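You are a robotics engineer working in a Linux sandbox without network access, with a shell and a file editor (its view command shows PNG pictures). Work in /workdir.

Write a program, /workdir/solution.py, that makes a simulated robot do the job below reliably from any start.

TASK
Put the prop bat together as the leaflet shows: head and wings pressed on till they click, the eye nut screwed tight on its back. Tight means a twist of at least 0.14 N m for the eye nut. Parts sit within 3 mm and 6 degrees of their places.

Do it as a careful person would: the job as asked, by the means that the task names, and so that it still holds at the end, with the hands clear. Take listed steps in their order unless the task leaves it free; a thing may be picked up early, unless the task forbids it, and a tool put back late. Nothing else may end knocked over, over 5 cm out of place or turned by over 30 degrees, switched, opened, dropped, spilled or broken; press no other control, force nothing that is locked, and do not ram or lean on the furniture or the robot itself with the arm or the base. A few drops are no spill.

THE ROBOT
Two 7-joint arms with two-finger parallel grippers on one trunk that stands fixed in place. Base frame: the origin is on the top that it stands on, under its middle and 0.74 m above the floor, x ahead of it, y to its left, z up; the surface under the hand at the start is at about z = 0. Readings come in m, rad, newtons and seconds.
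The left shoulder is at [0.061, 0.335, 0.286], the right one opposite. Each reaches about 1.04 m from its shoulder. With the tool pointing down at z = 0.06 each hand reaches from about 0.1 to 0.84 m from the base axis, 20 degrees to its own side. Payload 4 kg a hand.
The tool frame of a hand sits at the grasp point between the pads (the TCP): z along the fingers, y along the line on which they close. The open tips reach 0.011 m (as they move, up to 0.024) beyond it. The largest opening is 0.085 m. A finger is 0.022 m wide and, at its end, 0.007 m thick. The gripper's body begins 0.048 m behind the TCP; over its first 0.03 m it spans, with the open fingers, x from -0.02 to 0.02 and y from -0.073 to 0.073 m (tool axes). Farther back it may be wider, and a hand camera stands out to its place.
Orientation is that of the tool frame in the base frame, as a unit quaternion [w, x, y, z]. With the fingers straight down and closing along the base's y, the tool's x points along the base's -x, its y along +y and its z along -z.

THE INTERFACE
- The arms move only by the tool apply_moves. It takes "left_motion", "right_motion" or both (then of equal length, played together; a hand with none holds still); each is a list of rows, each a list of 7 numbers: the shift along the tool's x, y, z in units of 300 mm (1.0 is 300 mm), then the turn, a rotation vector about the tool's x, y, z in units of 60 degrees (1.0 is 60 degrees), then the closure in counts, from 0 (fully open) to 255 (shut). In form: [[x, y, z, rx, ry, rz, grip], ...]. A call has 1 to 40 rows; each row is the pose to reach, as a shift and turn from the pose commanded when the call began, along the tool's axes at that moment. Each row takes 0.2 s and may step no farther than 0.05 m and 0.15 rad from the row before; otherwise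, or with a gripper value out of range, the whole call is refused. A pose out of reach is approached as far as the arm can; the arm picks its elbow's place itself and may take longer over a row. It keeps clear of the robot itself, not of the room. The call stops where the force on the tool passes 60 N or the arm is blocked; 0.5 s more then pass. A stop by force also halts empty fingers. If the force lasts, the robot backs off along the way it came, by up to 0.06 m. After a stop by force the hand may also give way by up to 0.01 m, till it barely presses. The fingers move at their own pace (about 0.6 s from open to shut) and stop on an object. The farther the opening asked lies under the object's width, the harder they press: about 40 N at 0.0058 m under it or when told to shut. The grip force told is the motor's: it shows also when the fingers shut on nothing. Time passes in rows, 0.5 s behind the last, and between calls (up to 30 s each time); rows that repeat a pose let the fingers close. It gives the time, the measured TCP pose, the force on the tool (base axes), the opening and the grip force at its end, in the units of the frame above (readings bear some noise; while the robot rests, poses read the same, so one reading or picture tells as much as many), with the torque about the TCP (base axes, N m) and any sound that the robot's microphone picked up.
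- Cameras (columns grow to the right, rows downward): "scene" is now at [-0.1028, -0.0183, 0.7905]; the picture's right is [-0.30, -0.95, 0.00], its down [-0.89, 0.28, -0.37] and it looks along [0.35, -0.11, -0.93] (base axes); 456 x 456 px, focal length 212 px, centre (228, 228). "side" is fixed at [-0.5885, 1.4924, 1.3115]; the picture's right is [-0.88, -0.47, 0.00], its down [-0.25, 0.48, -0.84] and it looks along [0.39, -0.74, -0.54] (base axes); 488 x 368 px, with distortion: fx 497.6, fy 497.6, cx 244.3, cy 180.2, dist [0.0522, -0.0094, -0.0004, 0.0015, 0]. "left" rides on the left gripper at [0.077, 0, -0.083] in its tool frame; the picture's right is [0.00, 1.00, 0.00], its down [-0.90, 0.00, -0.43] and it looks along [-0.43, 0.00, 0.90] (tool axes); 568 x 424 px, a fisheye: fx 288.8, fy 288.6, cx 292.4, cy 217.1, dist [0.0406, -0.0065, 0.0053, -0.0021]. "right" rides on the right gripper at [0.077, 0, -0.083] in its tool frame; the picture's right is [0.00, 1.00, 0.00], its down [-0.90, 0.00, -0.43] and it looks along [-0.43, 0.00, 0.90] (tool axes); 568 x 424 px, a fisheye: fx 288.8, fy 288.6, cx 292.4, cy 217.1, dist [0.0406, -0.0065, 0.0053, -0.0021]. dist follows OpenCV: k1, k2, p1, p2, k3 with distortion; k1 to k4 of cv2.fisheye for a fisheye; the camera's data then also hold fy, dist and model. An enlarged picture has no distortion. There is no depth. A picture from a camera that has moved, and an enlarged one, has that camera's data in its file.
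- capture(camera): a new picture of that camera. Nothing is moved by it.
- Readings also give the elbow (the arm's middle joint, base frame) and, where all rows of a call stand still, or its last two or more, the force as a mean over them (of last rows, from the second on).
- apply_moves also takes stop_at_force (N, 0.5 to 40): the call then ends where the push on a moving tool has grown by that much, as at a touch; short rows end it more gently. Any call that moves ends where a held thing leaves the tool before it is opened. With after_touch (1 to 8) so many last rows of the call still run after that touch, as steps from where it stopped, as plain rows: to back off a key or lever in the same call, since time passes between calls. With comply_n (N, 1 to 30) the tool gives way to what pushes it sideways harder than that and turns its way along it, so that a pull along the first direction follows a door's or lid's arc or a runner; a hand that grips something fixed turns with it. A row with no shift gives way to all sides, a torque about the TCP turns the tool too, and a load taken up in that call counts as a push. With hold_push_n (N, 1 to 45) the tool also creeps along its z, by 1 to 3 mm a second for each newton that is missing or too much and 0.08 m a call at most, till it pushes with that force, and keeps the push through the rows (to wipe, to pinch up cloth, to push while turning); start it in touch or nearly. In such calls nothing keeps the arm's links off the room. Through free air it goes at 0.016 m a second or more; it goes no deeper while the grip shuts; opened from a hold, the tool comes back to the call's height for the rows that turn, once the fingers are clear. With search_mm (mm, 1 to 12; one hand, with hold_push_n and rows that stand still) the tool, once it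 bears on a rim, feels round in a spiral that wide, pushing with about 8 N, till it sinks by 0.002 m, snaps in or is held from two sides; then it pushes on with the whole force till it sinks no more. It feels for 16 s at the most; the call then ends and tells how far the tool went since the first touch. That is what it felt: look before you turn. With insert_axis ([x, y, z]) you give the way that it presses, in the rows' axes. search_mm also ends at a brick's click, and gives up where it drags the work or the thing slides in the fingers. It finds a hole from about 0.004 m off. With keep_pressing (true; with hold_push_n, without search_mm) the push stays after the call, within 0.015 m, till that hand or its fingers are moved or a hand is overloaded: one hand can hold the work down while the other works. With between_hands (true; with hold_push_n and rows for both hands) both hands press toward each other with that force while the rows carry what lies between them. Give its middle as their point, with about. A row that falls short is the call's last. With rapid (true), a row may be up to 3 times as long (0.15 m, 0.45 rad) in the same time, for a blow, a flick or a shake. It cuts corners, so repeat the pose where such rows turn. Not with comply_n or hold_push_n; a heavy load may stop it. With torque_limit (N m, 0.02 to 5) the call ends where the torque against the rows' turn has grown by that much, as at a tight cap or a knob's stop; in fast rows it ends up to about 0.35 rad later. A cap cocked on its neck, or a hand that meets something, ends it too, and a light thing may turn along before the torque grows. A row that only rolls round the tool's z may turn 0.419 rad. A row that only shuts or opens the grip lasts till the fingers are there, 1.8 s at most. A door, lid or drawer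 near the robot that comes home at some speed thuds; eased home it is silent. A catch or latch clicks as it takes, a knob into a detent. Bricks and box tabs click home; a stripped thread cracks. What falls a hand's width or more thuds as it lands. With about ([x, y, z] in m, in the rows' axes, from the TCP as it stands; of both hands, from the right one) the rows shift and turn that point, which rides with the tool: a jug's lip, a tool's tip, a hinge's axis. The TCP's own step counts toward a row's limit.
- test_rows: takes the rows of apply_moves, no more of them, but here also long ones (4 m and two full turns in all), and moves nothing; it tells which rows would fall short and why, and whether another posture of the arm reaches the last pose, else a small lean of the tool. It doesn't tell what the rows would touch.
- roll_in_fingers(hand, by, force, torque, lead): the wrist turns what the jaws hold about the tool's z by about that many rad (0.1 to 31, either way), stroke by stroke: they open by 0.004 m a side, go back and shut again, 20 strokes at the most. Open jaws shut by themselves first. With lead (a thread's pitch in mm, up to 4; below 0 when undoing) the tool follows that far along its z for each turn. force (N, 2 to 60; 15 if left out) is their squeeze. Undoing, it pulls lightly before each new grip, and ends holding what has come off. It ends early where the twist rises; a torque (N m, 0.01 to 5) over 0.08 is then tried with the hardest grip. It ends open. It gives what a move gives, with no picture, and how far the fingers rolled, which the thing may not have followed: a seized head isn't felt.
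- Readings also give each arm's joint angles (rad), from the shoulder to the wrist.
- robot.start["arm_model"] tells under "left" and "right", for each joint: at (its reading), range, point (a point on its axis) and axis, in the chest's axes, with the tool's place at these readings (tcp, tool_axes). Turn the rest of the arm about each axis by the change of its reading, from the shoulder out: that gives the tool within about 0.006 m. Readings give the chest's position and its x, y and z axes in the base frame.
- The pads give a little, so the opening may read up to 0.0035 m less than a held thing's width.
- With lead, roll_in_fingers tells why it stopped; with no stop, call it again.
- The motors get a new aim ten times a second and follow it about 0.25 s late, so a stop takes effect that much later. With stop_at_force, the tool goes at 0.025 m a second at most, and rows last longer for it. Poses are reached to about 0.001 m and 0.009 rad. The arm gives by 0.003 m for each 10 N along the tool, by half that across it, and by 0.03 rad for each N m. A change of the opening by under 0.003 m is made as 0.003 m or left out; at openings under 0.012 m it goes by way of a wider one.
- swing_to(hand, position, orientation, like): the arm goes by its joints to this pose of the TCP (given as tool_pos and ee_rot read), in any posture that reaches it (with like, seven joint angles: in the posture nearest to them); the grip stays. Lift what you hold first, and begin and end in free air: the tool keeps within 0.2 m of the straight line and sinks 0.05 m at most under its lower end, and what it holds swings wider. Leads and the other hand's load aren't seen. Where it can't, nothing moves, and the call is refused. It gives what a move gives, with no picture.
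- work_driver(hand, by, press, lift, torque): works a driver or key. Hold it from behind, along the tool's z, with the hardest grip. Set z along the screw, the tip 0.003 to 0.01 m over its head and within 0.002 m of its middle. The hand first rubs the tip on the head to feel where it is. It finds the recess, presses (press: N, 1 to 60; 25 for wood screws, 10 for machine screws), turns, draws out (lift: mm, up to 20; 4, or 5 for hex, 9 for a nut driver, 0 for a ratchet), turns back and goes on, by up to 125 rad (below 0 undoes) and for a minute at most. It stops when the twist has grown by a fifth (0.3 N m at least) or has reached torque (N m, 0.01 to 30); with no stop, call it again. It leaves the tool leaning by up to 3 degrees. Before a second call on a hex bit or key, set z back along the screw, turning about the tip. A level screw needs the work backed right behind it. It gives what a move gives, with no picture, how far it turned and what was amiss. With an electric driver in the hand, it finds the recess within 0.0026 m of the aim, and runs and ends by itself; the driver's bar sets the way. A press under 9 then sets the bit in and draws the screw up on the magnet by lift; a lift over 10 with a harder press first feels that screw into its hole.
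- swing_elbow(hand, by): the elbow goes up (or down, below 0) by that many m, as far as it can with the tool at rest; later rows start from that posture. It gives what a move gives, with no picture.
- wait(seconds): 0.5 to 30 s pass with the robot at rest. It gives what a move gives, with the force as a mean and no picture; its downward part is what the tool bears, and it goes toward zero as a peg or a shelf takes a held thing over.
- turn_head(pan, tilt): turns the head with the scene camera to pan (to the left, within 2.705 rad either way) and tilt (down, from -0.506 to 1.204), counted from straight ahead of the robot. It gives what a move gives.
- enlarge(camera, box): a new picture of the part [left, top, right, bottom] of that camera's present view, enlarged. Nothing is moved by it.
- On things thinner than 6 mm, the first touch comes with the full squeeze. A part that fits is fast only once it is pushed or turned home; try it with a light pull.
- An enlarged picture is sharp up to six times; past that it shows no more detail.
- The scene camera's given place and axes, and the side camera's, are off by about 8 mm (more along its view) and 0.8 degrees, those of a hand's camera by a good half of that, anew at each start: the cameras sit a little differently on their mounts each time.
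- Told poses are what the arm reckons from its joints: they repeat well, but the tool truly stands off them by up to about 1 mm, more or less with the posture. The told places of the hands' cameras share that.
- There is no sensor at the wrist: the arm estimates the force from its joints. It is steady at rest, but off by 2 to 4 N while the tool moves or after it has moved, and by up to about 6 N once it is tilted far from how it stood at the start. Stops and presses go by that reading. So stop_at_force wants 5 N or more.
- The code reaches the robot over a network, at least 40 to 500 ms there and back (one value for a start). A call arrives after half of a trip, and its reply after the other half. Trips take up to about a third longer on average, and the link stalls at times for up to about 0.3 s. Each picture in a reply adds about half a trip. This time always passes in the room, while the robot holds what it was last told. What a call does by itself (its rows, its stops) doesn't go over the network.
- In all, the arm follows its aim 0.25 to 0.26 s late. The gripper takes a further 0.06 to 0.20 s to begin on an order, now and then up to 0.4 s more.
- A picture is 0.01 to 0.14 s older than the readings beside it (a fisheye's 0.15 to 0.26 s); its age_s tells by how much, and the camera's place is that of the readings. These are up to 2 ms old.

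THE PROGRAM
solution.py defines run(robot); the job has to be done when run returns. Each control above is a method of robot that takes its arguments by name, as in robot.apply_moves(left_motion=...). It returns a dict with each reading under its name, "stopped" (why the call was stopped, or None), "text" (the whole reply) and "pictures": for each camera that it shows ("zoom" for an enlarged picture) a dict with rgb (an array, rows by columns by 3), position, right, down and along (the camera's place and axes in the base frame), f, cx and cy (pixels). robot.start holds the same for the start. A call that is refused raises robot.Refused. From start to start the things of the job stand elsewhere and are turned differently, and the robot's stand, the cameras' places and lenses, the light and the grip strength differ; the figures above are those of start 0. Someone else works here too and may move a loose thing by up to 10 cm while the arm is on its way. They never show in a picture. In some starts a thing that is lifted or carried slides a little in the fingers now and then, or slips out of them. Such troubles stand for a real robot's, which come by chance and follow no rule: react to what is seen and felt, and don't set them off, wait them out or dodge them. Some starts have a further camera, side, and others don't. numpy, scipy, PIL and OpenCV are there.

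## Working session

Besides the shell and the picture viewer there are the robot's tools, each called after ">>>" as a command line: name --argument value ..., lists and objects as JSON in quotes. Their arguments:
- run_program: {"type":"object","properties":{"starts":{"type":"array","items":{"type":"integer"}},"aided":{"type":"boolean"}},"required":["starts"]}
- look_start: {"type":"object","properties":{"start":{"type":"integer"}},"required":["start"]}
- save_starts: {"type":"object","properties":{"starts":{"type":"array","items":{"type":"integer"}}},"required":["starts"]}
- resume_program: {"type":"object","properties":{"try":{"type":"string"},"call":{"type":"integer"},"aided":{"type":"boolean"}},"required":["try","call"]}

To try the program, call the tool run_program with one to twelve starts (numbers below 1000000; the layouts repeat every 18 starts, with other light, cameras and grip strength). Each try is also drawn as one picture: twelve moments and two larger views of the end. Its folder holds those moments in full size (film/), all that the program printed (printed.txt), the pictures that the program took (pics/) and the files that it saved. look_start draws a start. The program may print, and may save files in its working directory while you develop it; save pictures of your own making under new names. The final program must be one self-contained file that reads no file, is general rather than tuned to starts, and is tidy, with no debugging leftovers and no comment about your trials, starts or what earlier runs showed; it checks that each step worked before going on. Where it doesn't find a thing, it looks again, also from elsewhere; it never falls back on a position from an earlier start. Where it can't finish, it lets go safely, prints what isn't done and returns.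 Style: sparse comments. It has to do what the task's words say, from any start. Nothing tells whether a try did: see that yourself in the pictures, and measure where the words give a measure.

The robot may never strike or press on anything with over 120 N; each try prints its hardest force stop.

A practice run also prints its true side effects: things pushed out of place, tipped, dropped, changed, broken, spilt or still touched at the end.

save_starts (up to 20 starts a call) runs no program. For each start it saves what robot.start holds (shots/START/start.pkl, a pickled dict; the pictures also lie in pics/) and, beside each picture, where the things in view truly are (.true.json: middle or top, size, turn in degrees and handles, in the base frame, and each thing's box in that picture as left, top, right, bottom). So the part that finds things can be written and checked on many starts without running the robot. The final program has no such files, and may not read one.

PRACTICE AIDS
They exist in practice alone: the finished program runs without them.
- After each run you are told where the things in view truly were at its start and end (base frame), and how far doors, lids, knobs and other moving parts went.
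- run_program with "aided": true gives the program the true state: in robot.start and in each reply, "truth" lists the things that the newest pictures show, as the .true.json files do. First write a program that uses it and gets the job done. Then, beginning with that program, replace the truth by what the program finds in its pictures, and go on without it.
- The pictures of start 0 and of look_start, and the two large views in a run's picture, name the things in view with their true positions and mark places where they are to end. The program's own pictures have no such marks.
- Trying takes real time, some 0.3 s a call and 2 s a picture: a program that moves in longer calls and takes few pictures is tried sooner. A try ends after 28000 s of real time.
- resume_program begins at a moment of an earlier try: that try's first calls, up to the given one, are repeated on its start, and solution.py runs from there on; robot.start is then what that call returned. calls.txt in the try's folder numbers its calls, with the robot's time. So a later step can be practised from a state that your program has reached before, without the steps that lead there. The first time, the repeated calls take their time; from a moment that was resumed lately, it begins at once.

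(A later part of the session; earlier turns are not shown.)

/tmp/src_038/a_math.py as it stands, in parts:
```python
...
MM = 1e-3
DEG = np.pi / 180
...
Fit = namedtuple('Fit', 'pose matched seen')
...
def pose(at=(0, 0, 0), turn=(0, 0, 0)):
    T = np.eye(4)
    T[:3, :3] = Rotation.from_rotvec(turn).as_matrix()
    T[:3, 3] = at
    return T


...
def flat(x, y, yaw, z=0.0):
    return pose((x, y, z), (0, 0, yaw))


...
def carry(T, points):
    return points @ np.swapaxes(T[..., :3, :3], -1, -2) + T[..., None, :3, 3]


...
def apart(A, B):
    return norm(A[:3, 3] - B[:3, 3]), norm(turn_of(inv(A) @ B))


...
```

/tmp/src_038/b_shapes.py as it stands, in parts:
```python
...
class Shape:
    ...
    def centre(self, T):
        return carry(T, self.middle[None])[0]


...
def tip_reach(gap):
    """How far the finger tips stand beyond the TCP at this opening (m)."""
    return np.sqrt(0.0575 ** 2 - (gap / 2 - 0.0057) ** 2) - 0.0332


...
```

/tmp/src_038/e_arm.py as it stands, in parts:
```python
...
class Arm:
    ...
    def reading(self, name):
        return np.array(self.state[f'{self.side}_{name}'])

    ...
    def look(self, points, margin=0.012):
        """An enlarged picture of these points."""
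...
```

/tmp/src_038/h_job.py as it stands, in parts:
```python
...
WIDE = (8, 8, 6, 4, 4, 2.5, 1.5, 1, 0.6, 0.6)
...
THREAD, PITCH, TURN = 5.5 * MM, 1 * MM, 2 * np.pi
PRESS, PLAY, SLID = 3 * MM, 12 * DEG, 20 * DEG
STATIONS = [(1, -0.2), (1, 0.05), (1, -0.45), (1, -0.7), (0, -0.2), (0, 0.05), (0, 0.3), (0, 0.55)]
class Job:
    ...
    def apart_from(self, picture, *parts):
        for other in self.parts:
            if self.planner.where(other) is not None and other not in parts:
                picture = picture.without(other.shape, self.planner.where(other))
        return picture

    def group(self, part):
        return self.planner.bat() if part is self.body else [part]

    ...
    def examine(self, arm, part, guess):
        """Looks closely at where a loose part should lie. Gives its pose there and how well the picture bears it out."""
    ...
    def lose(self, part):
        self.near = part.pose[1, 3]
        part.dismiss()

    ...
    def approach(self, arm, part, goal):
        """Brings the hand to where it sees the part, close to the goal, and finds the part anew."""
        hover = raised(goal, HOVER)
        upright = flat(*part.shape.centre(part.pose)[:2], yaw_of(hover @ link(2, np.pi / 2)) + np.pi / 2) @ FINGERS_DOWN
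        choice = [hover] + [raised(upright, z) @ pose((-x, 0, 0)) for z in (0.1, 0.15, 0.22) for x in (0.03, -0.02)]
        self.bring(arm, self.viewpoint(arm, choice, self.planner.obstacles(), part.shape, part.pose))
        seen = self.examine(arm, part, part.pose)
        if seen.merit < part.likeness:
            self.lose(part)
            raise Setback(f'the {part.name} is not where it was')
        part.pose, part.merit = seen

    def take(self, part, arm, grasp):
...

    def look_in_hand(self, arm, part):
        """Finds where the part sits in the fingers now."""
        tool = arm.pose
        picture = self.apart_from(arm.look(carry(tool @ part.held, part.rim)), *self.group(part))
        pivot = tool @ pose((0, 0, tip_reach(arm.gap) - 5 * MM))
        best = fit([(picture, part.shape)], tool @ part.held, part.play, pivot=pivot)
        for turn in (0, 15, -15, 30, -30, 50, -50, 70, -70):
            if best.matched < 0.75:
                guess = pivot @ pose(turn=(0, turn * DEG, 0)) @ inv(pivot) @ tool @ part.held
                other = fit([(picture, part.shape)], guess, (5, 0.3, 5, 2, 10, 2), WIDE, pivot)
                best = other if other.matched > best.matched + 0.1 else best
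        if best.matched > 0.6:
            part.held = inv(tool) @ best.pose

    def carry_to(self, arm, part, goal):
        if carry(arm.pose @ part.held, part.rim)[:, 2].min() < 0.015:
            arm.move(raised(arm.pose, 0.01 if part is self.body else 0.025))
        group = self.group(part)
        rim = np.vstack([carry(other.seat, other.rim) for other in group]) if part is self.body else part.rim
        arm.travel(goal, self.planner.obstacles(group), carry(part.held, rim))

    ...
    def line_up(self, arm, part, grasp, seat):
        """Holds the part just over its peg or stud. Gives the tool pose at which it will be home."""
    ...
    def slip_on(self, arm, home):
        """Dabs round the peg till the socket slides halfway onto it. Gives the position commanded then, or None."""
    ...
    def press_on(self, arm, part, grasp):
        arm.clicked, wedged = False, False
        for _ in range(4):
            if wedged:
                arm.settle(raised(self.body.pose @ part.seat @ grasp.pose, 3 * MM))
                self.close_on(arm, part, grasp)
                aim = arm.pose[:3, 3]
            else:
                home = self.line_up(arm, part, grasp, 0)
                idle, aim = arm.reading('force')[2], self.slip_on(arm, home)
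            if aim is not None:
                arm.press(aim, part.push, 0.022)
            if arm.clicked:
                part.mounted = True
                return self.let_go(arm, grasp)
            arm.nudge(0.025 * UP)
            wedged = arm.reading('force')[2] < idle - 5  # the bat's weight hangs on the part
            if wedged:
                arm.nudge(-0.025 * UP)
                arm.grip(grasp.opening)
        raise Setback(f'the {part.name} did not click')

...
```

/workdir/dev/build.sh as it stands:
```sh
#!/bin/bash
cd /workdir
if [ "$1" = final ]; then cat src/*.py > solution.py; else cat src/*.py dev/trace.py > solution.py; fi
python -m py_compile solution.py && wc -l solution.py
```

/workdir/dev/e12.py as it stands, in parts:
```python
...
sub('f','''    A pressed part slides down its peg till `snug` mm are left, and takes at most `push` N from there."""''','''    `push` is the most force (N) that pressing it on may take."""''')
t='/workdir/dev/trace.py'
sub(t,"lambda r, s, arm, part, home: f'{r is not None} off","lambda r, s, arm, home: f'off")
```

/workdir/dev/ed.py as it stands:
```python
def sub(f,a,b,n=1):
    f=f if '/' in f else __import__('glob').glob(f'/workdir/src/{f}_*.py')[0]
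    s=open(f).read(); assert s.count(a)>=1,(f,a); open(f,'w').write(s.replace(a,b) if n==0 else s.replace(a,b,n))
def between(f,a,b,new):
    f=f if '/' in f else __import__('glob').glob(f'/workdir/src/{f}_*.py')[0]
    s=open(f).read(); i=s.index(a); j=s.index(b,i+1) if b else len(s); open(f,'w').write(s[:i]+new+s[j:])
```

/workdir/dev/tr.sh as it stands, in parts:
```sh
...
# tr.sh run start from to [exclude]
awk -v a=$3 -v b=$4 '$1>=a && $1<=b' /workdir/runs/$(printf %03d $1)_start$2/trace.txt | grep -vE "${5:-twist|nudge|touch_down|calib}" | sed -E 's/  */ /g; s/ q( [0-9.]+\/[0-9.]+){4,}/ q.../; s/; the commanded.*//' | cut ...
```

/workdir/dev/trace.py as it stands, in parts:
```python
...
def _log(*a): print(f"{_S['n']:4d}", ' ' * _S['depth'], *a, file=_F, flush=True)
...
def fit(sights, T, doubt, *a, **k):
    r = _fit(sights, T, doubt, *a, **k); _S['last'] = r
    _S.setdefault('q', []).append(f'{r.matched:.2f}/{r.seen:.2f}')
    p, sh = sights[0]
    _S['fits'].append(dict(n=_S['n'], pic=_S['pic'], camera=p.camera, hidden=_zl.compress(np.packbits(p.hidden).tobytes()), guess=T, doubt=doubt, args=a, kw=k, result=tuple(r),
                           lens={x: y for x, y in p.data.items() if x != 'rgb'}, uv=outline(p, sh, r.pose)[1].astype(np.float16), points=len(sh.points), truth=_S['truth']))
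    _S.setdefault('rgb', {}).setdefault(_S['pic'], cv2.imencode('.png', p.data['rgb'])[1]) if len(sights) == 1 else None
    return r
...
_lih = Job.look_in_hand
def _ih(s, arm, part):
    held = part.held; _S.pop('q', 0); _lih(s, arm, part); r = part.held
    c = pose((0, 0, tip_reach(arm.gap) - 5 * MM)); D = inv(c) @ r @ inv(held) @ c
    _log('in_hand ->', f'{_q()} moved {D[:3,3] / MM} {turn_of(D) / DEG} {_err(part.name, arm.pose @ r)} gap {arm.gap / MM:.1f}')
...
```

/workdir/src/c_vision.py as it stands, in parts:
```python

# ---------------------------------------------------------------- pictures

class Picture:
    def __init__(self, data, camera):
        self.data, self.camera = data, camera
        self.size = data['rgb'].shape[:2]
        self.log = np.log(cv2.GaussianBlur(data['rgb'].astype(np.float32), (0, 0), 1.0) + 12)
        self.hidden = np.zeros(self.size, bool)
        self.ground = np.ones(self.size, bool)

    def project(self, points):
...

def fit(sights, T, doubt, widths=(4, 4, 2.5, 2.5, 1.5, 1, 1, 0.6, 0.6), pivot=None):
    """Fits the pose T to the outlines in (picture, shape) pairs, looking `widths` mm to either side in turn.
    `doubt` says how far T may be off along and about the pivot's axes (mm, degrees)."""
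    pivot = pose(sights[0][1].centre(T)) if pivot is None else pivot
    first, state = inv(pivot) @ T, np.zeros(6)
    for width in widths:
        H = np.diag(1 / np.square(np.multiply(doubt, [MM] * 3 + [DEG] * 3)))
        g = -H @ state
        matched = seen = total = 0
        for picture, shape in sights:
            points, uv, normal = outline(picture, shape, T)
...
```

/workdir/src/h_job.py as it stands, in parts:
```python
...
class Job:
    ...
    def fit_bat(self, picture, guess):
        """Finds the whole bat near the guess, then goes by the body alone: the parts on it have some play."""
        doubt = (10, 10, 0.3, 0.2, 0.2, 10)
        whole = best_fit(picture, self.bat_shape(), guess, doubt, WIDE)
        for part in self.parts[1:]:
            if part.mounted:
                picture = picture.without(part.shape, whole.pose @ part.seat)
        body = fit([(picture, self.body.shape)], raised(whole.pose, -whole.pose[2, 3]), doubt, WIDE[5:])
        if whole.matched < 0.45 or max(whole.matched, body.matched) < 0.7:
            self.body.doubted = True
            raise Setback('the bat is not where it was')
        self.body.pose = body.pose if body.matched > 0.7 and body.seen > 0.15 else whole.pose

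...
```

```bash
cd /workdir/dev && python ih.py 'head left wing right wing body' 28 29 31 34 37 38 | sed 's/  */ /g'
```

```text
028:2 40 left w wide 0.95/0.40 [-0. -0. 0.9] [0. 1. 1.] | narrow 0.88/0.44 [ 0.6 0.1 -0.3] [ 0. -1. 0.] | tilt 1 2 true 0
028:5 24 head wide 1.00/0.69 [ 1.2 -0.1 -0.7] [2. 1. 8.] | narrow 0.63/0.72 [ 0.5 -0.1 -0.6] [2. 3. 1.] | tilt 7 3 true 8
028:5 35 left w wide 0.90/0.42 [0.1 0.1 0.6] [ 1. -1. 1.] | narrow 0.49/0.39 [0.1 0. 0.5] [-0. 0. 0.] | tilt 1 1 true 0
028:13 33 left w wide 0.96/0.76 [0.5 0. 1.3] [0. 1. 0.] | narrow 0.68/0.75 [ 1. 0.1 -0.9] [-0. -2. 0.] | tilt 1 2 true 0
028:15 33 head wide 0.79/0.71 [ 2.8 -0. -6. ] [-9. 12. 2.] | narrow 0.34/0.77 [-0.1 0.1 -0.1] [-0. 0. 1.] | tilt 14 0 true 8
028:17 33 head wide 1.00/0.65 [-0.7 0. -2.9] [ -7. -11. 3.] | narrow 0.30/0.79 [-1.7 0.3 1.4] [-0. 3. 0.] | tilt 13 3 true 14
029:6 43 right wide 0.83/0.73 [ 0.3 -0. -0.1] [-2. -2. -1.] | narrow 0.72/0.76 [ 0.3 -0.1 -1.2] [-1. -2. -0.] | tilt 2 2 true 1
029:8 21 body wide 0.97/0.59 [-0.4 0. -0.2] [-0. 10. -0.] | narrow 0.70/0.55 [ 0.4 -0. -2.1] [1. 6. 0.] | tilt 9 6 true 10
029:11 33 head wide 1.00/0.54 [ 1.4 -0.3 -2.2] [ 9. -4. 3.] | narrow 0.54/0.75 [ 1. -0. -1.8] [-1. -1. -2.] | tilt 9 2 true 11
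029:11 36 left w wide 1.00/0.10 [-0.4 -0.1 0.3] [ 1. 3. -0.] | narrow 0.73/0.09 [-0. -0. -0.] [-0. -1. 0.] | tilt 3 1 true 8
029:11 42 right wide 0.93/0.27 [ 0.2 -0. 0.6] [-1. 0. -1.] | narrow 0.69/0.28 [ 0. 0.1 -0.5] [ 0. -1. 0.] | tilt 1 1 true 1
029:15 27 head wide 1.00/0.56 [-1.4 0.1 -1.4] [0. 0. 1.] | narrow 0.40/0.57 [-0.6 0.6 0.3] [ 1. -1. -1.] | tilt 46 45 true 46
029:15 41 head wide 0.38/0.58 [-0.2 -0.5 -1.5] [-4. -6. 5.] | narrow 0.16/0.75 [-0.6 -0.1 0.6] [0. 5. 1.] | tilt 8 4 true 14
029:15 47 right wide 0.98/0.78 [-0.2 0. 0.9] [ 0. -6. -1.] | narrow 0.14/0.71 [ 0.7 0. -0.1] [-1. -1. 0.] | tilt 6 2 true 7
031:1 29 head wide 0.94/0.65 [-1.1 -2.6 -1. ] [-7. -1. -2.] | narrow 0.28/0.67 [-0.7 -0.2 0.5] [-0. -1. -1.] | tilt 5 1 true 6
031:1 41 head wide 1.00/0.66 [-1. -0.9 0.1] [ 0. -1. -2.] | narrow 0.83/0.65 [-1.2 -0.9 0.3] [ 2. -1. -1.] | tilt 2 1 true 2
031:7 25 left w wide 0.84/0.84 [-0.1 0.1 0.2] [ 2. -1. -0.] | narrow 0.98/0.81 [-0.6 -0. 0.6] [0. 1. 0.] | tilt 2 1 true 0
031:9 38 head wide 0.81/0.40 [-2.8 1. 0.3] [ 2. 10. 1.] | narrow 0.47/0.45 [-0.8 0.1 0.1] [-2. -1. 0.] | tilt 87 76 true 76
031:14 34 head wide 0.97/0.65 [-3.3 2.5 0.8] [9. 3. 4.] | narrow 0.16/0.70 [-1. -0. 0.7] [-1. -4. 0.] | tilt 10 4 true 10
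034:1 29 head wide 0.93/0.68 [-1.1 -2.8 -1.6] [-9. -0. -1.] | narrow 0.24/0.72 [-0. -0. -0.3] [ 0. -2. -1.] | tilt 6 2 true 8
034:1 76 right wide 0.56/0.20 [-1. 0. 0.8] [-0. -1. -1.] | narrow 0.55/0.18 [-0.4 -0. -0. ] [ 0. -0. -0.] | tilt 1 1 true 0
034:2 64 left w wide 0.96/0.69 [0.3 0. 1. ] [ 0. -0. 1.] | narrow 0.59/0.67 [-0.4 0. 0.5] [1. 1. 0.] | tilt 1 2 true 0
034:9 29 head wide 0.48/0.60 [-4. -0.3 0.4] [-1. -7. 1.] | narrow 0.10/0.57 [ 0.4 -0.1 -0.6] [-0. 0. -0.] | tilt 7 1 true 9
034:12 36 head wide 0.52/0.69 [-0.5 1.6 0.6] [ 3. 10. 1.] | narrow 0.31/0.71 [-2. 0.5 2.5] [-0. -3. 1.] | tilt 85 72 true 76
034:12 55 left w wide 0.97/0.87 [-0.1 0. 0.6] [-1. -1. 0.] | narrow 0.71/0.84 [ 0.1 -0. -0.4] [0. 1. 0.] | tilt 1 1 true 1
034:12 64 left w wide 0.87/0.29 [0.2 0. 0.3] [ 0. -0. 1.] | narrow 0.66/0.29 [-0.1 0. -1.1] [-0. -2. 0.] | tilt 0 2 true 0
034:14 42 head wide 0.84/0.73 [ 0.8 2.1 -1.1] [5. 4. 0.] | narrow 0.42/0.71 [ 0.5 0.4 -0.7] [-1. 1. -0.] | tilt 70 73 true 74
034:14 77 right wide 0.95/0.39 [-0.1 0. 0.3] [-1. -0. -2.] | narrow 0.53/0.35 [ 0. -0. -0.3] [ 1. 0. -0.] | tilt 0 1 true 0
037:36 35 left w wide 0.95/0.66 [-0.4 0.1 0.5] [-0. 1. 1.] | narrow 0.70/0.69 [ 0.4 0. -0.4] [ 2. -1. 1.] | tilt 1 2 true 0
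037:36 38 right wide 0.91/0.33 [ 1.6 0.1 -0.5] [-0. 3. 0.] | narrow 0.50/0.39 [-0.2 0.1 0.1] [-1. 0. 0.] | tilt 3 1 true 2
037:37 22 head wide 1.00/0.77 [-1. -0. 0.1] [-4. -1. 2.] | narrow 0.76/0.78 [-1. -0. 0.2] [-2. -5. 3.] | tilt 2 5 true 2
037:37 29 left w wide 0.85/0.57 [ 1.3 0.1 -0.7] [ 2. -1. 0.] | narrow 0.65/0.56 [ 0.3 -0. 0.1] [ 0. -0. 0.] | tilt 2 0 true 0
037:38 30 left w wide 0.82/0.40 [-0.8 -0.1 1.2] [ 0. -1. 1.] | narrow 0.73/0.33 [ 0.3 -0. 0.4] [-0. 0. 0.] | tilt 0 0 true 0
037:39 41 right wide 0.92/0.80 [ 0.5 -0. 1. ] [-2. -1. -0.] | narrow 0.98/0.74 [0. 0. 0.8] [-0. 1. -0.] | tilt 3 1 true 0
037:40 40 head wide 0.93/0.65 [-2.1 -2.3 0.2] [-5. -1. -5.] | narrow 0.24/0.68 [-0.5 0.3 0.4] [-0. -3. -1.] | tilt 7 3 true 8
037:40 57 right wide 0.74/0.66 [ 0.5 -0.1 -0.8] [-1. -2. -0.] | narrow 0.97/0.65 [0.1 0.1 0.7] [-0. 0. -1.] | tilt 2 1 true 0
037:42 46 head wide 0.58/0.63 [-3.1 1.5 1.6] [-0. -9. -3.] | narrow 0.30/0.66 [-0.6 -0.1 0.4] [ 0. -3. 1.] | tilt 9 2 true 13
037:42 51 left w wide 0.79/0.33 [-0.9 -0.1 0.6] [ 1. -1. 0.] | narrow 0.46/0.32 [-0.4 -0. 0. ] [-0. -0. 0.] | tilt 2 1 true 0
037:43 33 right wide 0.71/0.68 [ 0. -0.1 -0.4] [-1. -2. -0.] | narrow 0.96/0.66 [-0.5 0. 1.1] [-0. 1. -0.] | tilt 2 1 true 0
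037:44 23 head wide 0.02/0.21 [-1.7 -0.1 -1.1] [-0. -4. -1.] | narrow 0.00/0.23 [-0.5 -0. -0.3] [ 0. 0. -0.] | tilt 75 71 true 72
038:45 27 head wide 0.56/0.72 [ 5.5 -0.2 -3.8] [ -3. -10. -6.] | narrow 0.49/0.73 [ 1.8 0. -2. ] [ 0. 1. -1.] | tilt 10 1 true 9
038:45 44 left w wide 0.91/0.39 [ 0.7 0.1 -0.2] [1. 0. 1.] | narrow 0.65/0.40 [-0. -0. -0.4] [-1. -1. 0.] | tilt 1 1 true 1
038:45 73 right wide 0.98/0.76 [-0.4 0.1 1.1] [-0. -3. -0.] | narrow 0.56/0.72 [ 0.1 -0. 0.2] [ 0. -1. 0.] | tilt 3 2 true 4
038:46 23 left w wide 0.71/0.76 [-0.1 0.1 0.7] [ 1. -1. -0.] | narrow 0.95/0.73 [-0.6 -0. 1.1] [-0. 1. 0.] | tilt 2 1 true 0
038:46 41 head wide 0.98/0.64 [ 0.7 0. -2.3] [6. 0. 4.] | narrow 0.78/0.62 [ 0.2 -0.1 -1.6] [ 1. -1. 0.] | tilt 7 1 true 10
038:47 31 right wide 0.77/0.68 [0.2 0.1 0.2] [-2. -2. -0.] | narrow 0.92/0.66 [-0.5 0. 1.1] [-0. 1. -0.] | tilt 3 1 true 0
038:48 48 right wide 0.84/0.62 [ 0.2 -0. 0.1] [-2. -1. -0.] | narrow 0.96/0.57 [-0.4 0. 0.8] [-0. 0. -0.] | tilt 3 0 true 1
038:49 40 right wide 0.82/0.59 [ 0.3 -0. -0.3] [-2. -2. -1.] | narrow 0.62/0.57 [ 0.2 -0.1 -0.2] [ 0. -1. -0.] | tilt 3 1 true 1
038:51 32 head wide 0.99/0.48 [-1.6 1.9 1.9] [-1. -1. 5.] | narrow 0.39/0.54 [-0.7 0.4 0.8] [0. 1. 0.] | tilt 3 1 true 4
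038:51 40 right wide 0.98/0.77 [-1. -0. 1.8] [-0. -4. -1.] | narrow 0.33/0.69 [-0.3 -0.1 0.6] [ 0. -0. 0.] | tilt 4 1 true 5
038:53 30 right wide 0.85/0.76 [-0.2 -0. 0.6] [-2. -1. -0.] | narrow 0.97/0.75 [-0.7 0.1 0.8] [-0. 1. -0.] | tilt 2 1 true 0
```

```bash
cd /workdir && grep -nE "examine -> eye|lose|SETBACK|step eye" runs/037_start36/trace.txt | sed -E 's/  */ /g; s/ q( [0-9.]+\/[0-9.]+){4,}/ q.../' | cut -c1-170 | head -60
```

```text
5: 17 examine -> eye nut 0.62 [ 241.4 -234. 9.9] y166 t102 pic 7 q... err [ 1.7 -1.2 0. ] yaw 11.5 tilt 102.0/102
10: 28 examine -> eye nut 0.86 [ 237. -234.5 9.8] y155 t102 pic 12 q... err [ 0.6 -2.8 -0.1] yaw 0.4 tilt 102.1/102
39: 187 step eye nut left g3 > [430. -20. 0.] y150 t0
40: 195 examine -> eye nut 0.84 [ 235.9 -232. 10.1] y154 t102 pic 29 q... err [-0.1 -0.5 0.2] yaw -0.8 tilt 102.2/102
104: 353 step eye nut right g11 seat 10
105: 362 examine -> eye nut 0.49 [429.1 -19.7 0.1] y150 t0 pic 40 q... err [-0.9 0.3 0.8] yaw -0.2 tilt 0.1/0
106: 362 lose eye nut
107: 362 SETBACK in take the eye nut is not where it was
112: 380 examine -> eye nut 0.93 [429.7 -21.9 -0. ] y-30 t0 pic 45 q... err [-0.3 -1.9 0.7] yaw 179.9 tilt 0.1/0
114: 386 examine -> eye nut 0.84 [430.6 -19.7 0. ] y149 t0 pic 47 q... err [0.7 0.4 0.7] yaw -1.0 tilt 0.1/0
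118: 401 examine -> eye nut 0.45 [160.6 665.8 9.9] y92 t102 pic 51 q... err [-251.1 686.6 -12. ] yaw -57.7 tilt 102.0/0
120: 406 step eye nut right g10 seat 0
121: 412 examine -> eye nut 0.56 [429. -19.5 -0.1] y-30 t0 pic 53 q... err [-1. 0.5 0.6] yaw -179.8 tilt 0.0/0
122: 412 lose eye nut
123: 412 SETBACK in take the eye nut is not where it was
127: 426 examine -> eye nut 0.74 [430.1 -21.5 -0.2] y-30 t0 pic 57 q... err [ 0.1 -1.5 0.5] yaw 179.7 tilt 0.1/0
130: 436 examine -> eye nut 0.85 [430.6 -20. 0. ] y149 t0 pic 60 q 0.85/1.00 err [0.7 0.1 0.7] yaw -1.0 tilt 0.1/0
131: 437 examine -> eye nut 0.80 [430.7 -19.9 0. ] y-31 t0 pic 61 q... err [0.7 0.1 0.7] yaw 179.0 tilt 0.1/0
135: 452 examine -> eye nut 0.41 [185.1 667. -0.1] y144 t0 pic 65 q... err [-244.9 687. 0.6] yaw -6.3 tilt 0.0/0
137: 457 step eye nut right g11 seat 10
138: 463 examine -> eye nut 0.51 [429.4 -19.2 -0.1] y150 t0 pic 67 q... err [-0.6 0.8 0.6] yaw 0.1 tilt 0.0/0
139: 463 lose eye nut
140: 463 SETBACK in take the eye nut is not where it was
144: 477 examine -> eye nut 0.74 [430.2 -21.1 -0.2] y-30 t0 pic 71 q... err [ 0.2 -1.1 0.5] yaw 179.6 tilt 0.0/0
147: 487 examine -> eye nut 0.82 [430.6 -19.6 -0. ] y149 t0 pic 74 q 0.25/1.00 0.23/1.00 0.82/1.00 err [0.6 0.4 0.7] yaw -0.9 tilt 0.1/0
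151: 502 examine -> eye nut 0.43 [162.7 670.5 9.7] y77 t102 pic 78 q... err [-249.5 686.2 -12.1] yaw -73.4 tilt 102.0/0
153: 507 step eye nut right g10 seat 0
154: 513 examine -> eye nut 0.89 [429.5 -20.6 -0.4] y150 t0 pic 80 q 0.89/1.00 err [-0.4 -0.6 0.3] yaw -0.3 tilt 0.2/0
```

```bash
cd /workdir/dev && python fv.py 37 36 40,53,67,80,47,57; grep -E "^ *(362|412|463) +examine" ../runs/037_start36/trace.txt
```

```text
 362    examine -> eye nut 0.49 [429.1 -19.7   0.1] y150 t0 pic 40 q 0.46/1.00 0.50/1.00 0.47/1.00 0.41/1.00 0.48/1.00 0.30/1.00 0.49/1.00 0.58/1.00 0.16/1.00 0.55/1.00 err [-0.9  0.3  0.8] yaw -0.2 tilt 0.1/0
 412    examine -> eye nut 0.56 [429.  -19.5  -0.1] y-30 t0 pic 53 q 0.56/1.00 0.58/1.00 0.55/1.00 0.55/1.00 0.59/1.00 0.27/1.00 0.56/1.00 0.66/1.00 0.25/1.00 0.65/1.00 err [-1.   0.5  0.6] yaw -179.8 tilt 0.0/0
 463    examine -> eye nut 0.51 [429.4 -19.2  -0.1] y150 t0 pic 67 q 0.51/1.00 0.53/1.00 0.53/1.00 0.44/1.00 0.53/1.00 0.30/1.00 0.51/1.00 0.69/1.00 0.18/1.00 0.68/1.00 err [-0.6  0.8  0.6] yaw 0.1 tilt 0.0/0
```

View /tmp/a.png

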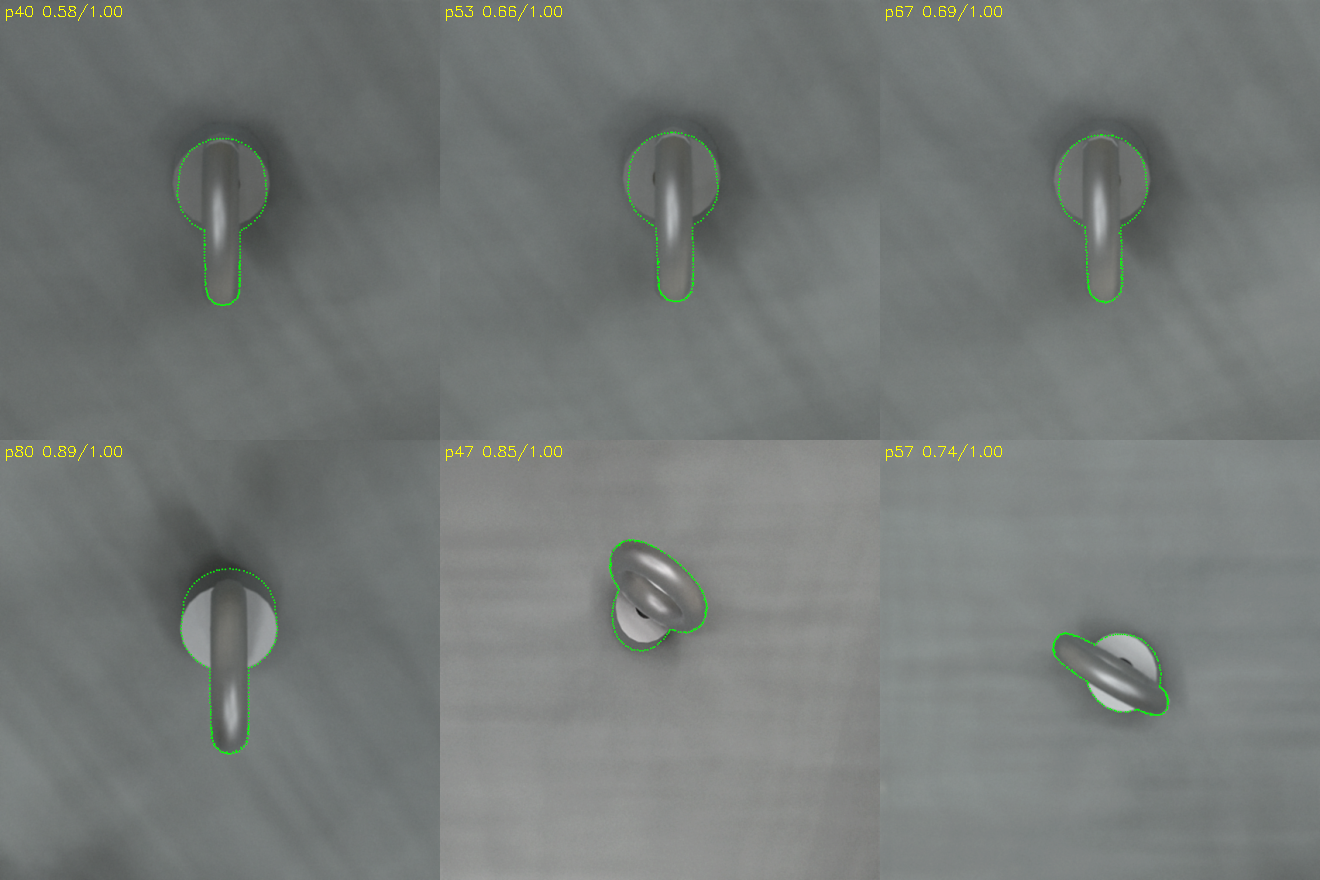

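```bash
cd /workdir/dev && cat > /tmp/e.py <<'E'
from ed import *
sub('h','''        seen = self.examine(arm, part, part.pose)
        if seen.merit < part.likeness:
            self.lose(part)
''','''        seen = self.examine(arm, part, part.pose)
        in_place = norm(part.shape.centre(seen.pose) - part.shape.centre(part.pose)) < 3 * MM
        faint = 0.15 * (in_place and part.merit >= part.likeness and not part.shape.dark)  # grey metal on grey
        if seen.merit < part.likeness - faint:
            self.lose(part)
''')
between('h','    def look_in_hand','    def carry_to','''    def look_in_hand(self, arm, part, turns=(0, 15, -15, 30, -30, 50, -50, 70, -70)):
        """Finds where the part sits in the fingers now, if need be turned by these angles between the pads."""
        tool = arm.pose
        picture = self.apart_from(arm.look(carry(tool @ part.held, part.rim)), *self.group(part))
        pivot = tool @ pose((0, 0, tip_reach(arm.gap) - 5 * MM))

        def better(found, turn, doubt, widths):
            guess = pivot @ pose(turn=(0, turn * DEG, 0)) @ inv(pivot) @ tool @ part.held
            other = fit([(picture, part.shape)], guess, doubt, widths, pivot)
            return other if other.matched > found.matched + 0.1 else found

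        best = better(better(Fit(None, 0, 0), 0, part.play, WIDE[6:]), 0, part.play, WIDE[3:])
        for turn in turns:
            if best.matched < 0.75:
                best = better(best, turn, (5, 0.3, 5, 2, 10, 2), WIDE)
        if best.matched > 0.6:
            part.held = inv(tool) @ best.pose

''')
sub('h','''        arm.clicked, wedged = False, False
        for _ in range(4):
''','''        arm.clicked, wedged, felt = False, False, np.eye(4)
        for attempt in range(5):
''')
sub('h','''                home = self.line_up(arm, part, grasp, 0)
                idle, aim = arm.reading('force')[2], self.slip_on(arm, home)
''','''                home = felt @ self.line_up(arm, part, grasp, 0)
                idle, aim = arm.reading('force')[2], self.slip_on(arm, home)
                if aim is not None and attempt < 2:
                    self.look_in_hand(arm, part, turns=())
                    socket, seat = arm.pose @ part.held, self.body.pose @ part.seat
                    if apart(socket, seat)[1] > ASKEW:  # it would stay so once it clicks
                        aim, felt = None, flat(*(socket - seat)[:2, 3], 0)
''')
sub('h','PRESS, PLAY, SLID = 3 * MM, 12 * DEG, 20 * DEG','PRESS, PLAY, SLID, ASKEW = 3 * MM, 12 * DEG, 20 * DEG, 3.5 * DEG')
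sub('/workdir/dev/trace.py','''def _ih(s, arm, part):
    held = part.held; _S.pop('q', 0); _lih(s, arm, part); r = part.held''','''def _ih(s, arm, part, **k):
    held = part.held; _S.pop('q', 0); _lih(s, arm, part, **k); r = part.held
    if k: _log('on_peg', part.name, f'askew {apart(arm.pose @ r, s.body.pose @ part.seat)[1] / DEG:.1f} felt {(arm.pose @ r - s.body.pose @ part.seat)[:3, 3] / MM}')''')
E
python - < /tmp/e.py; grep -n "^WIDE" ../src/h_job.py; ./build.sh
```

```text
5:WIDE = (8, 8, 6, 4, 4, 2.5, 1.5, 1, 0.6, 0.6)
1784 solution.py
```

```bash
cd /workdir/dev && cat > /tmp/e.py <<'E'
from ed import *
sub('h','WIDE = (8, 8, 6, 4, 4, 2.5, 1.5, 1, 0.6, 0.6)\n','')
sub('c','''# ---------------------------------------------------------------- pictures

''','''# ---------------------------------------------------------------- pictures

# How far to either side of an outline its edge is looked for, round after round (mm).
FINE = (1.5, 1, 1, 0.6, 0.6)
CLOSE = (2.5, 1.5, 1, 0.6, 0.6)
USUAL = (4, 4, 2.5, 2.5, *FINE)
WIDE = (8, 8, 6, 4, 4, *CLOSE)


''')
sub('c','widths=(4, 4, 2.5, 2.5, 1.5, 1, 1, 0.6, 0.6)','widths=USUAL')
sub('c','''"""Fits the pose T to the outlines in (picture, shape) pairs, looking `widths` mm to either side in turn.
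''','''"""Fits the pose T to the outlines in (picture, shape) pairs.
''')
sub('h','0, part.play, WIDE[6:]), 0, part.play, WIDE[3:])','0, part.play, FINE), 0, part.play, USUAL)')
sub('h','WIDE[5:]','CLOSE',0)
E
python - < /tmp/e.py; ./build.sh
```

```text
1790 solution.py
```

>>> run_program --starts '[51,52,54,58,60,63]' --aided true

```text
start 51: the program ran to its end; ended at 956 s after 530 calls; force stops 0; side effects: none; picture: runs/042_start51/film.png
truly, at the start (base frame, m): bat body middle [0.245, -0.166, 0.042], turned 175.0 degrees; bat head middle [0.257, 0.097, 0.016], turned 101.0 degrees; left bat wing middle [0.293, -0.002, 0.008], turned -85.0 degrees; right bat wing middle [0.126, 0.152, 0.008], turned -131.0 degrees; eye nut middle [0.326, -0.283, 0.006], turned 35.0 degrees; bat leaflet middle [0.571, -0.157, 0.133], turned -105.0 degrees; small headstone middle [0.33, 0.315, 0.044], turned -90.0 degrees
truly, at the end (base frame, m): bat body middle [0.245, -0.164, 0.042], turned 151.0 degrees; bat head middle [0.196, -0.137, 0.077], turned 152.0 degrees; left bat wing middle [0.195, -0.244, 0.066], turned 151.0 degrees; right bat wing middle [0.287, -0.079, 0.066], turned 150.0 degrees; eye nut middle [0.254, -0.169, 0.096], turned -65.0 degrees; tall picket middle [0.278, 0.697, 0.089], turned -90.0 degrees
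the right arm was held up
The bat is assembled.

start 52: the program ran to its end; ended at 874 s after 568 calls; force stops 0; side effects: none; picture: runs/042_start52/film.png
truly, at the start (base frame, m): bat body middle [0.165, -0.004, 0.042], turned -101.0 degrees; bat head middle [0.25, 0.148, 0.016], turned 48.0 degrees; left bat wing middle [0.401, -0.14, 0.008], turned -2.0 degrees; right bat wing middle [0.125, 0.193, 0.008], turned -9.0 degrees; eye nut middle [0.2, -0.256, 0.006], turned -86.0 degrees; bat leaflet middle [0.618, -0.071, 0.133], turned -89.0 degrees; small headstone middle [0.33, 0.315, 0.044], turned -90.0 degrees; finial middle [0.267, 0.287, 0.024], turned 90.0 degrees; finial middle [0.267, 0.345, 0.024], turned 90.0 degrees; fence leaflet middle [0.613, 0.52, 0.133], turned -90.0 degrees; finial middle [0.211, 0.287, 0.024], turned 90.0 degrees; finial middle [0.211, 0.345, 0.024], turned 90.0 degrees; fence cross rail middle [0.33, 0.52, 0.006], turned -90.0 degrees
truly, at the end (base frame, m): bat body middle [0.19, 0.004, 0.042], turned -163.0 degrees; bat head middle [0.136, -0.013, 0.077], turned -163.0 degrees; left bat wing middle [0.213, -0.088, 0.066], turned -163.0 degrees; right bat wing middle [0.158, 0.093, 0.066], turned -164.0 degrees; eye nut middle [0.2, 0.006, 0.096], turned -20.0 degrees; tall picket middle [0.278, 0.697, 0.089], turned -90.0 degrees; short picket middle [0.222, 0.697, 0.074], turned -90.0 degrees
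The bat is assembled.

start 54: the program ran to its end; ended at 821 s after 540 calls; force stops 0; side effects: none; picture: runs/042_start54/film.png
truly, at the start (base frame, m): bat body middle [0.372, 0.096, 0.042], turned -109.0 degrees; bat head middle [0.088, 0.071, 0.016], turned 66.0 degrees; left bat wing middle [0.212, -0.065, 0.008], turned 85.0 degrees; right bat wing middle [0.322, -0.298, 0.008], turned 179.0 degrees; eye nut middle [0.244, -0.215, 0.006], turned 155.0 degrees; bat leaflet middle [0.603, -0.098, 0.133], turned -98.0 degrees; small headstone middle [0.33, 0.215, 0.044], turned -90.0 degrees; finial middle [0.267, 0.187, 0.024], turned 90.0 degrees; finial middle [0.267, 0.245, 0.024], turned 90.0 degrees; finial middle [0.211, 0.187, 0.024], turned 90.0 degrees; finial middle [0.211, 0.245, 0.024], turned 90.0 degrees; fence leaflet middle [0.614, 0.42, 0.133], turned -90.0 degrees
truly, at the end (base frame, m): bat body middle [0.346, 0.078, 0.042], turned -63.0 degrees; bat head middle [0.371, 0.028, 0.077], turned -63.0 degrees; left bat wing middle [0.432, 0.116, 0.066], turned -63.0 degrees; right bat wing middle [0.264, 0.031, 0.066], turned -64.0 degrees; eye nut middle [0.341, 0.087, 0.096], turned -129.0 degrees; tall picket middle [0.278, 0.653, 0.089], turned -90.0 degrees; short picket middle [0.222, 0.653, 0.074], turned -90.0 degrees; tall picket middle [0.278, 0.597, 0.089], turned -90.0 degrees; short picket middle [0.222, 0.597, 0.074], turned -90.0 degrees
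The bat is assembled.

start 58: the program ran to its end; ended at 1063 s after 688 calls; force stops 0; side effects: none; picture: runs/042_start58/film.png
truly, at the start (base frame, m): bat body middle [0.428, -0.182, 0.042], turned -72.0 degrees; bat head middle [0.363, -0.019, 0.016], turned 10.0 degrees; left bat wing middle [0.229, -0.154, 0.008], turned 23.0 degrees; right bat wing middle [0.1, 0.052, 0.008], turned 178.0 degrees; eye nut middle [0.21, -0.336, 0.006], turned -116.0 degrees; bat leaflet middle [0.617, 0.008, 0.133], turned -91.0 degrees
truly, at the end (base frame, m): bat body middle [0.431, -0.175, 0.042], turned -164.0 degrees; bat head middle [0.378, -0.191, 0.078], turned -162.0 degrees; left bat wing middle [0.453, -0.267, 0.066], turned -163.0 degrees; right bat wing middle [0.399, -0.086, 0.066], turned -164.0 degrees; eye nut middle [0.441, -0.172, 0.096], turned -169.0 degrees; tall picket middle [0.278, 0.753, 0.089], turned -90.0 degrees; tall picket middle [0.278, 0.697, 0.089], turned -90.0 degrees; short picket middle [0.222, 0.753, 0.074], turned -90.0 degrees; short picket middle [0.222, 0.697, 0.074], turned -90.0 degrees
the right arm was held up
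The bat is assembled.

start 60: the program ran to its end; ended at 3763 s after 1560 calls; force stops 0; side effects: none; picture: runs/042_start60/film.png
truly, at the start (base frame, m): bat body middle [0.203, -0.557, 0.042], turned -119.0 degrees; bat head middle [0.341, -0.53, 0.016], turned 75.0 degrees; left bat wing middle [0.106, -0.717, 0.008], turned 112.0 degrees; right bat wing middle [0.198, -0.333, 0.008], turned -158.0 degrees; eye nut middle [0.373, -0.668, 0.006], turned -26.0 degrees; bat leaflet middle [0.596, -0.521, 0.133], turned -89.0 degrees; fence leaflet middle [0.614, 0.02, 0.133], turned -90.0 degrees; small headstone middle [0.33, -0.185, 0.044], turned -90.0 degrees; fence cross rail middle [0.33, 0.02, 0.006], turned -90.0 degrees; tall picket middle [0.278, 0.197, 0.089], turned -90.0 degrees; finial middle [0.267, -0.155, 0.024], turned 90.0 degrees; tall picket middle [0.278, 0.253, 0.089], turned -90.0 degrees; short picket middle [0.222, 0.197, 0.074], turned -90.0 degrees; finial middle [0.267, -0.213, 0.024], turned 90.0 degrees; finial middle [0.211, -0.155, 0.024], turned 90.0 degrees
truly, at the end (base frame, m): bat body middle [0.111, -0.781, 0.042], turned 100.0 degrees; bat head middle [0.1, -0.726, 0.077], turned 100.0 degrees; left bat wing middle [0.017, -0.793, 0.066], turned 100.0 degrees; right bat wing middle [0.198, -0.333, 0.008], turned -158.0 degrees; eye nut middle [0.27, -0.82, 0.018], turned -64.0 degrees
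the body is not where it was
the right arm was held up
the right arm was held up
the right arm was held up
the right arm was held up
the right arm was held up
the right arm was held up
Not done: right wing, eye nut

start 63: the program ran to its end; ended at 892 s after 522 calls; force stops 0; side effects: none; picture: runs/042_start63/film.png
truly, at the start (base frame, m): bat body middle [0.277, 0.16, 0.042], turned 34.0 degrees; bat head middle [0.358, -0.043, 0.016], turned -77.0 degrees; left bat wing middle [0.163, -0.174, 0.008], turned -178.0 degrees; right bat wing middle [0.415, -0.16, 0.008], turned 1.0 degrees; eye nut middle [0.289, -0.273, 0.006], turned -6.0 degrees; small headstone middle [0.33, 0.315, 0.044], turned -90.0 degrees; bat leaflet middle [0.626, -0.155, 0.133], turned -91.0 degrees; finial middle [0.267, 0.287, 0.024], turned 90.0 degrees; finial middle [0.211, 0.287, 0.024], turned 90.0 degrees; finial middle [0.267, 0.345, 0.024], turned 90.0 degrees
truly, at the end (base frame, m): bat body middle [0.263, 0.161, 0.042], turned -84.0 degrees; bat head middle [0.269, 0.105, 0.077], turned -83.0 degrees; left bat wing middle [0.357, 0.167, 0.066], turned -83.0 degrees; right bat wing middle [0.169, 0.146, 0.066], turned -84.0 degrees; eye nut middle [0.262, 0.171, 0.096], turned 120.0 degrees; tall picket middle [0.278, 0.697, 0.089], turned -90.0 degrees; short picket middle [0.222, 0.753, 0.074], turned -90.0 degrees; short picket middle [0.222, 0.697, 0.074], turned -90.0 degrees
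The bat is assembled.
```

```bash
cd /workdir && grep -vE "twist|nudge|touch_down|calib|scan|examine" runs/042_start60/trace.txt | sed -E 's/  */ /g; s/ q( [0-9.]+\/[0-9.]+){4,}/ q.../; s/; the commanded.*//' | cut -c1-200 | head -110
```

```text
 190 step head right g5 > [ 310. -500. 0.] y-30 t0
 209 take -> z 29.9 F [1. 1.7 2.4] gap 37.3 g 38 off [0.4 0. 0.7] [-0.3 0.2 -0.3] q3 0.1
 214 in_hand -> pic 100 q 1.00/0.77 1.00/0.77 moved [ 0.1 -0.1 0.4] [-0.9 -0.5 0.7] err [ 0.5 0.4 -0.1] yaw -0.3 tilt 0.5/1 gap 37.3
 314 free ('right wing', 0)
 314 step body right g7 > [ 270. -740. 0.] y-120 t0
 321 lose body
 321 SETBACK in take the body is not where it was
 418 free ('right wing', 1)
 418 step body right g9 > [ 250. -680. 0.] y-120 t0
 436 take -> z 73.7 F [-0.1 -0.8 -1.2] gap 37.3 g 36 off [-0.5 0. 0.6] [-0.3 -0.2 -0.4] q3 -0.0
 440 in_hand -> pic 165 q 0.93/0.73 0.93/0.73 moved [0.4 0. 0.4] [ 0.2 -0.5 0.2] err [ 0.6 -0.4 0.6] yaw -0.1 tilt 0.7/0 gap 37.3
 537 free ('right wing', 2)
 537 step body right g1 > [ 130. -840. 0.] y-120 t0
 556 take -> z 74.7 F [0.3 1.2 0.3] gap 37.3 g 37 off [-0.2 0. 0. ] [ 0.1 -0. -0.4] q3 0.0
 559 EVENT apply_moves stopped in row 4 (right hand): the held thing left the tool
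 559 SETBACK in follow the right arm was held up
 658 free ('right wing', 3)
 658 step eye nut right g5 > [ 350. -620. 9.9] y157 t102
 680 take -> z 26.3 F [ 2.8 0.5 -0.1] gap 28.9 g 37 off [-0.4 -0. -0.6] [-0.1 0.2 0. ] q3 -0.1
 686 in_hand -> pic 226 q 0.99/0.74 0.99/0.74 moved [-0.1 0. -0.2] [-0.3 0. 0.3] err [ 0.7 0.8 -0.2] yaw -0.6 tilt 102.1/102 gap 28.9
 695 step eye nut right g3 > [ 270. -820. 0.] y120 t0
 722 take -> z 25.4 F [1. 0.7 1.3] gap 28.9 g 37 off [0.1 0. 0.2] [0.1 0. 0.1] q3 0.2
 725 EVENT apply_moves stopped in row 4 (right hand): the held thing left the tool
 725 SETBACK in follow the right arm was held up
 780 step eye nut right g7 > [ 430. -500. 9.9] y-21 t102
 801 take -> z 23.9 F [ 1.1 -0.3 0.8] gap 28.9 g 37 off [-0.2 -0. -0.3] [-0.2 -0.4 0.1] q3 0.0
 805 in_hand -> pic 245 q 0.98/0.81 0.98/0.80 moved [-0.2 -0. -0.1] [-0.6 0. -0.4] err [ 0.5 -0.2 0.3] yaw 179.2 tilt 102.5/102 gap 28.9
 811 step eye nut right g1 > [ 270. -820. 0.] y120 t0
 837 take -> z 24.6 F [2.8 0.4 0.6] gap 28.9 g 37 off [0.6 0. 1. ] [0.1 0.2 0.1] q3 -0.1
 840 EVENT apply_moves stopped in row 6 (right hand): the held thing left the tool
 840 SETBACK in follow the right arm was held up
 853 step eye nut right g1 > [ 270. -820. 0.] y120 t0
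 877 take -> z 24.8 F [3. 0.5 0.5] gap 28.9 g 37 off [ 0.6 -0. 0. ] [-0.2 -0.1 0.4] q3 -0.1
 882 in_hand -> pic 252 q 0.74/0.68 0.87/0.67 moved [-0.1 -0.4 -1.6] [-1.2 1. 0.4] err [0.6 0. 1.1] yaw -176.3 tilt 0.7/0 gap 28.9
 890 step head right g0 seat 0
 910 take -> z 38.3 F [ 1.1 0.8 -0.5] gap 37.3 g 37 off [-0.2 0. 0.4] [ 0. 0.1 -0.5] q3 0.0
 913 EVENT apply_moves stopped in row 18 (right hand): the held thing left the tool
 913 SETBACK in follow the right arm was held up
 925 step head right g46 > [ 430. -500. 16.4] y161 t89
 943 take -> z 35.8 F [ 1.7 -0.5 6.2] gap 29.7 g 37 off [-0.4 0. 4. ] [ 0.3 -0.2 -0.5] q3 -0.0
 946 EVENT apply_moves stopped in row 7 (right hand): the held thing left the tool
 946 SETBACK in follow the right arm was held up
 958 step head right g44 > [ 190. -820. 0.] y-60 t0
 981 take -> z 31.3 F [3.8 0.1 3.5] gap 28.9 g 37 off [1.4 0. 2.1] [0.1 0.2 0. ] q3 -0.1
 986 in_hand -> pic 262 q 0.41/0.66 0.61/0.64 1.00/0.61 moved [-3.1 2.1 2. ] [6. 5. 7.8] err [ 0.1 -0.2 -0.5] yaw 0.4 tilt 11.3/11 gap 28.9
 995 step head right g1 seat 0
1015 take -> z 37.6 F [ 3.1 -0.3 0.9] gap 37.3 g 37 off [-0. -0. -0.5] [-0. -0.5 0.1] q3 0.1
1019 in_hand -> pic 264 q 1.00/0.77 1.00/0.76 moved [ 0.3 -0. 0.4] [-0.5 -0. -0. ] err [ 0.2 -0.5 0.4] yaw 0.4 tilt 1.1/1 gap 37.3
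1023 line_up -> pic 265 q 0.99/0.93 1.00/0.94 body err [-0.1 -0.1 0.5] yaw 0.3 tilt 0.1/0 off [ 0.2 -0.3 13. ] home z 89.9 z 102.9 F [ 0.8 -0.1 2.5] gap 37.3 g 37
1024 slip_on -> off [ 0.5 -0.2 6.3]
1025 on_peg head askew 1.1 felt [0.2 0.3 6.6]
1025 in_hand -> pic 266 q 1.00/0.54 1.00/0.54 moved [ 0.2 0.1 -0.2] [-0.3 0.4 -0.4] err [ 0.4 -0.2 -0.4] yaw 0.3 tilt 0.7/0 gap 37.3
1032 EVENT apply_moves None ['heard: snap'] [85.3, 37.3]
1036 step left wing right g2 seat 0
1054 take -> z 30.2 F [1.8 0.5 1.7] gap 16.5 g 36 off [ 0.3 0. -0.1] [-0.2 -0. -0.1] q3 -0.3
1057 EVENT apply_moves stopped in row 4 (right hand): the held thing left the tool
1057 SETBACK in follow the right arm was held up
1069 step left wing right g2 seat 0
1087 take -> z 30.8 F [2.5 0.1 1.4] gap 15.9 g 37 off [ 0.6 -0. 0.5] [ 0. 0.2 -0.1] q3 -0.3
1092 in_hand -> pic 272 q 0.97/0.59 0.97/0.59 moved [-0.5 -0.1 0.5] [-0.2 0.2 0.4] err [-0.3 -2.1 -0.2] yaw -1.2 tilt 0.2/0 gap 15.9
1098 line_up -> pic 273 q 0.97/0.43 0.98/0.49 body err [ 1. 0.1 -0. ] yaw -0.3 tilt 0.1/0 off [-0.1 0. 13.1] home z 88.4 z 101.5 F [3.8 1.8 0.4] gap 15.9 g 37
1099 slip_on -> off [-0. 0.2 4.7]
1100 on_peg left wing askew 0.3 felt [-0. 0.3 5. ]
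1100 in_hand -> pic 274 q 0.97/0.59 0.97/0.59 moved [-0.1 0. -0.2] [-0.1 -0.1 0.1] err [-0.4 -0.8 0.5] yaw -0.6 tilt 0.2/0 gap 15.9
1111 EVENT apply_moves None ['heard: snap'] [85.3, 15.9]
1198 free ('right wing', 0)
1198 SLOW body_move ['right wing'] 14s
1198 step body right g0 > [ 110. -800. 0.] y140 t0
1217 take -> z 74.1 F [3.6 0.9 0.5] gap 37.3 g 37 off [-0.2 0. 0.2] [ 0.1 0.3 -0. ] q3 0.0
1221 in_hand -> pic 298 q 0.96/0.61 0.96/0.61 moved [ 0.2 0. -0.2] [-0.1 -0.1 -0.4] err [ 0.8 -0.6 0.4] yaw -0.4 tilt 0.3/0 gap 37.3
1325 free ('right wing', 1)
1325 SLOW body_move ['right wing'] 7s
1325 step body right g2 > [ 230. -640. 0.] y80 t0
1344 take -> z 73.8 F [ 2.9 -2.3 1.5] gap 37.3 g 37 off [-0.6 0. 0.2] [0.1 0.1 0.4] q3 0.1
1348 in_hand -> pic 334 q 0.99/0.59 0.99/0.59 moved [ 0.7 0.1 -0.5] [ 0.2 -0. -0.5] err [ 0. -0.5 0.2] yaw 0.5 tilt 0.1/0 gap 37.3
1440 free ('right wing', 2)
1440 SLOW body_move ['right wing'] 7s
1440 step body right g2 > [ 110. -780. 0.] y100 t0
1456 take -> z 74.1 F [ 0.2 -0.9 0. ] gap 37.3 g 37 off [-0.5 0. 0.4] [-0.4 -0.1 0.1] q3 -0.0
1460 in_hand -> pic 358 q 0.80/0.59 0.99/0.58 moved [ 1.5 -0.1 1.2] [ 0.4 2. -0.1] err [ 0.2 -0.4 0.6] yaw -0.0 tilt 1.9/2 gap 37.3
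1559 free ('right wing', 3)
1560 END [('head', True), ('left wing', True), ('right wing', False), ('eye nut', False)] False cpu 823 pics 389
```

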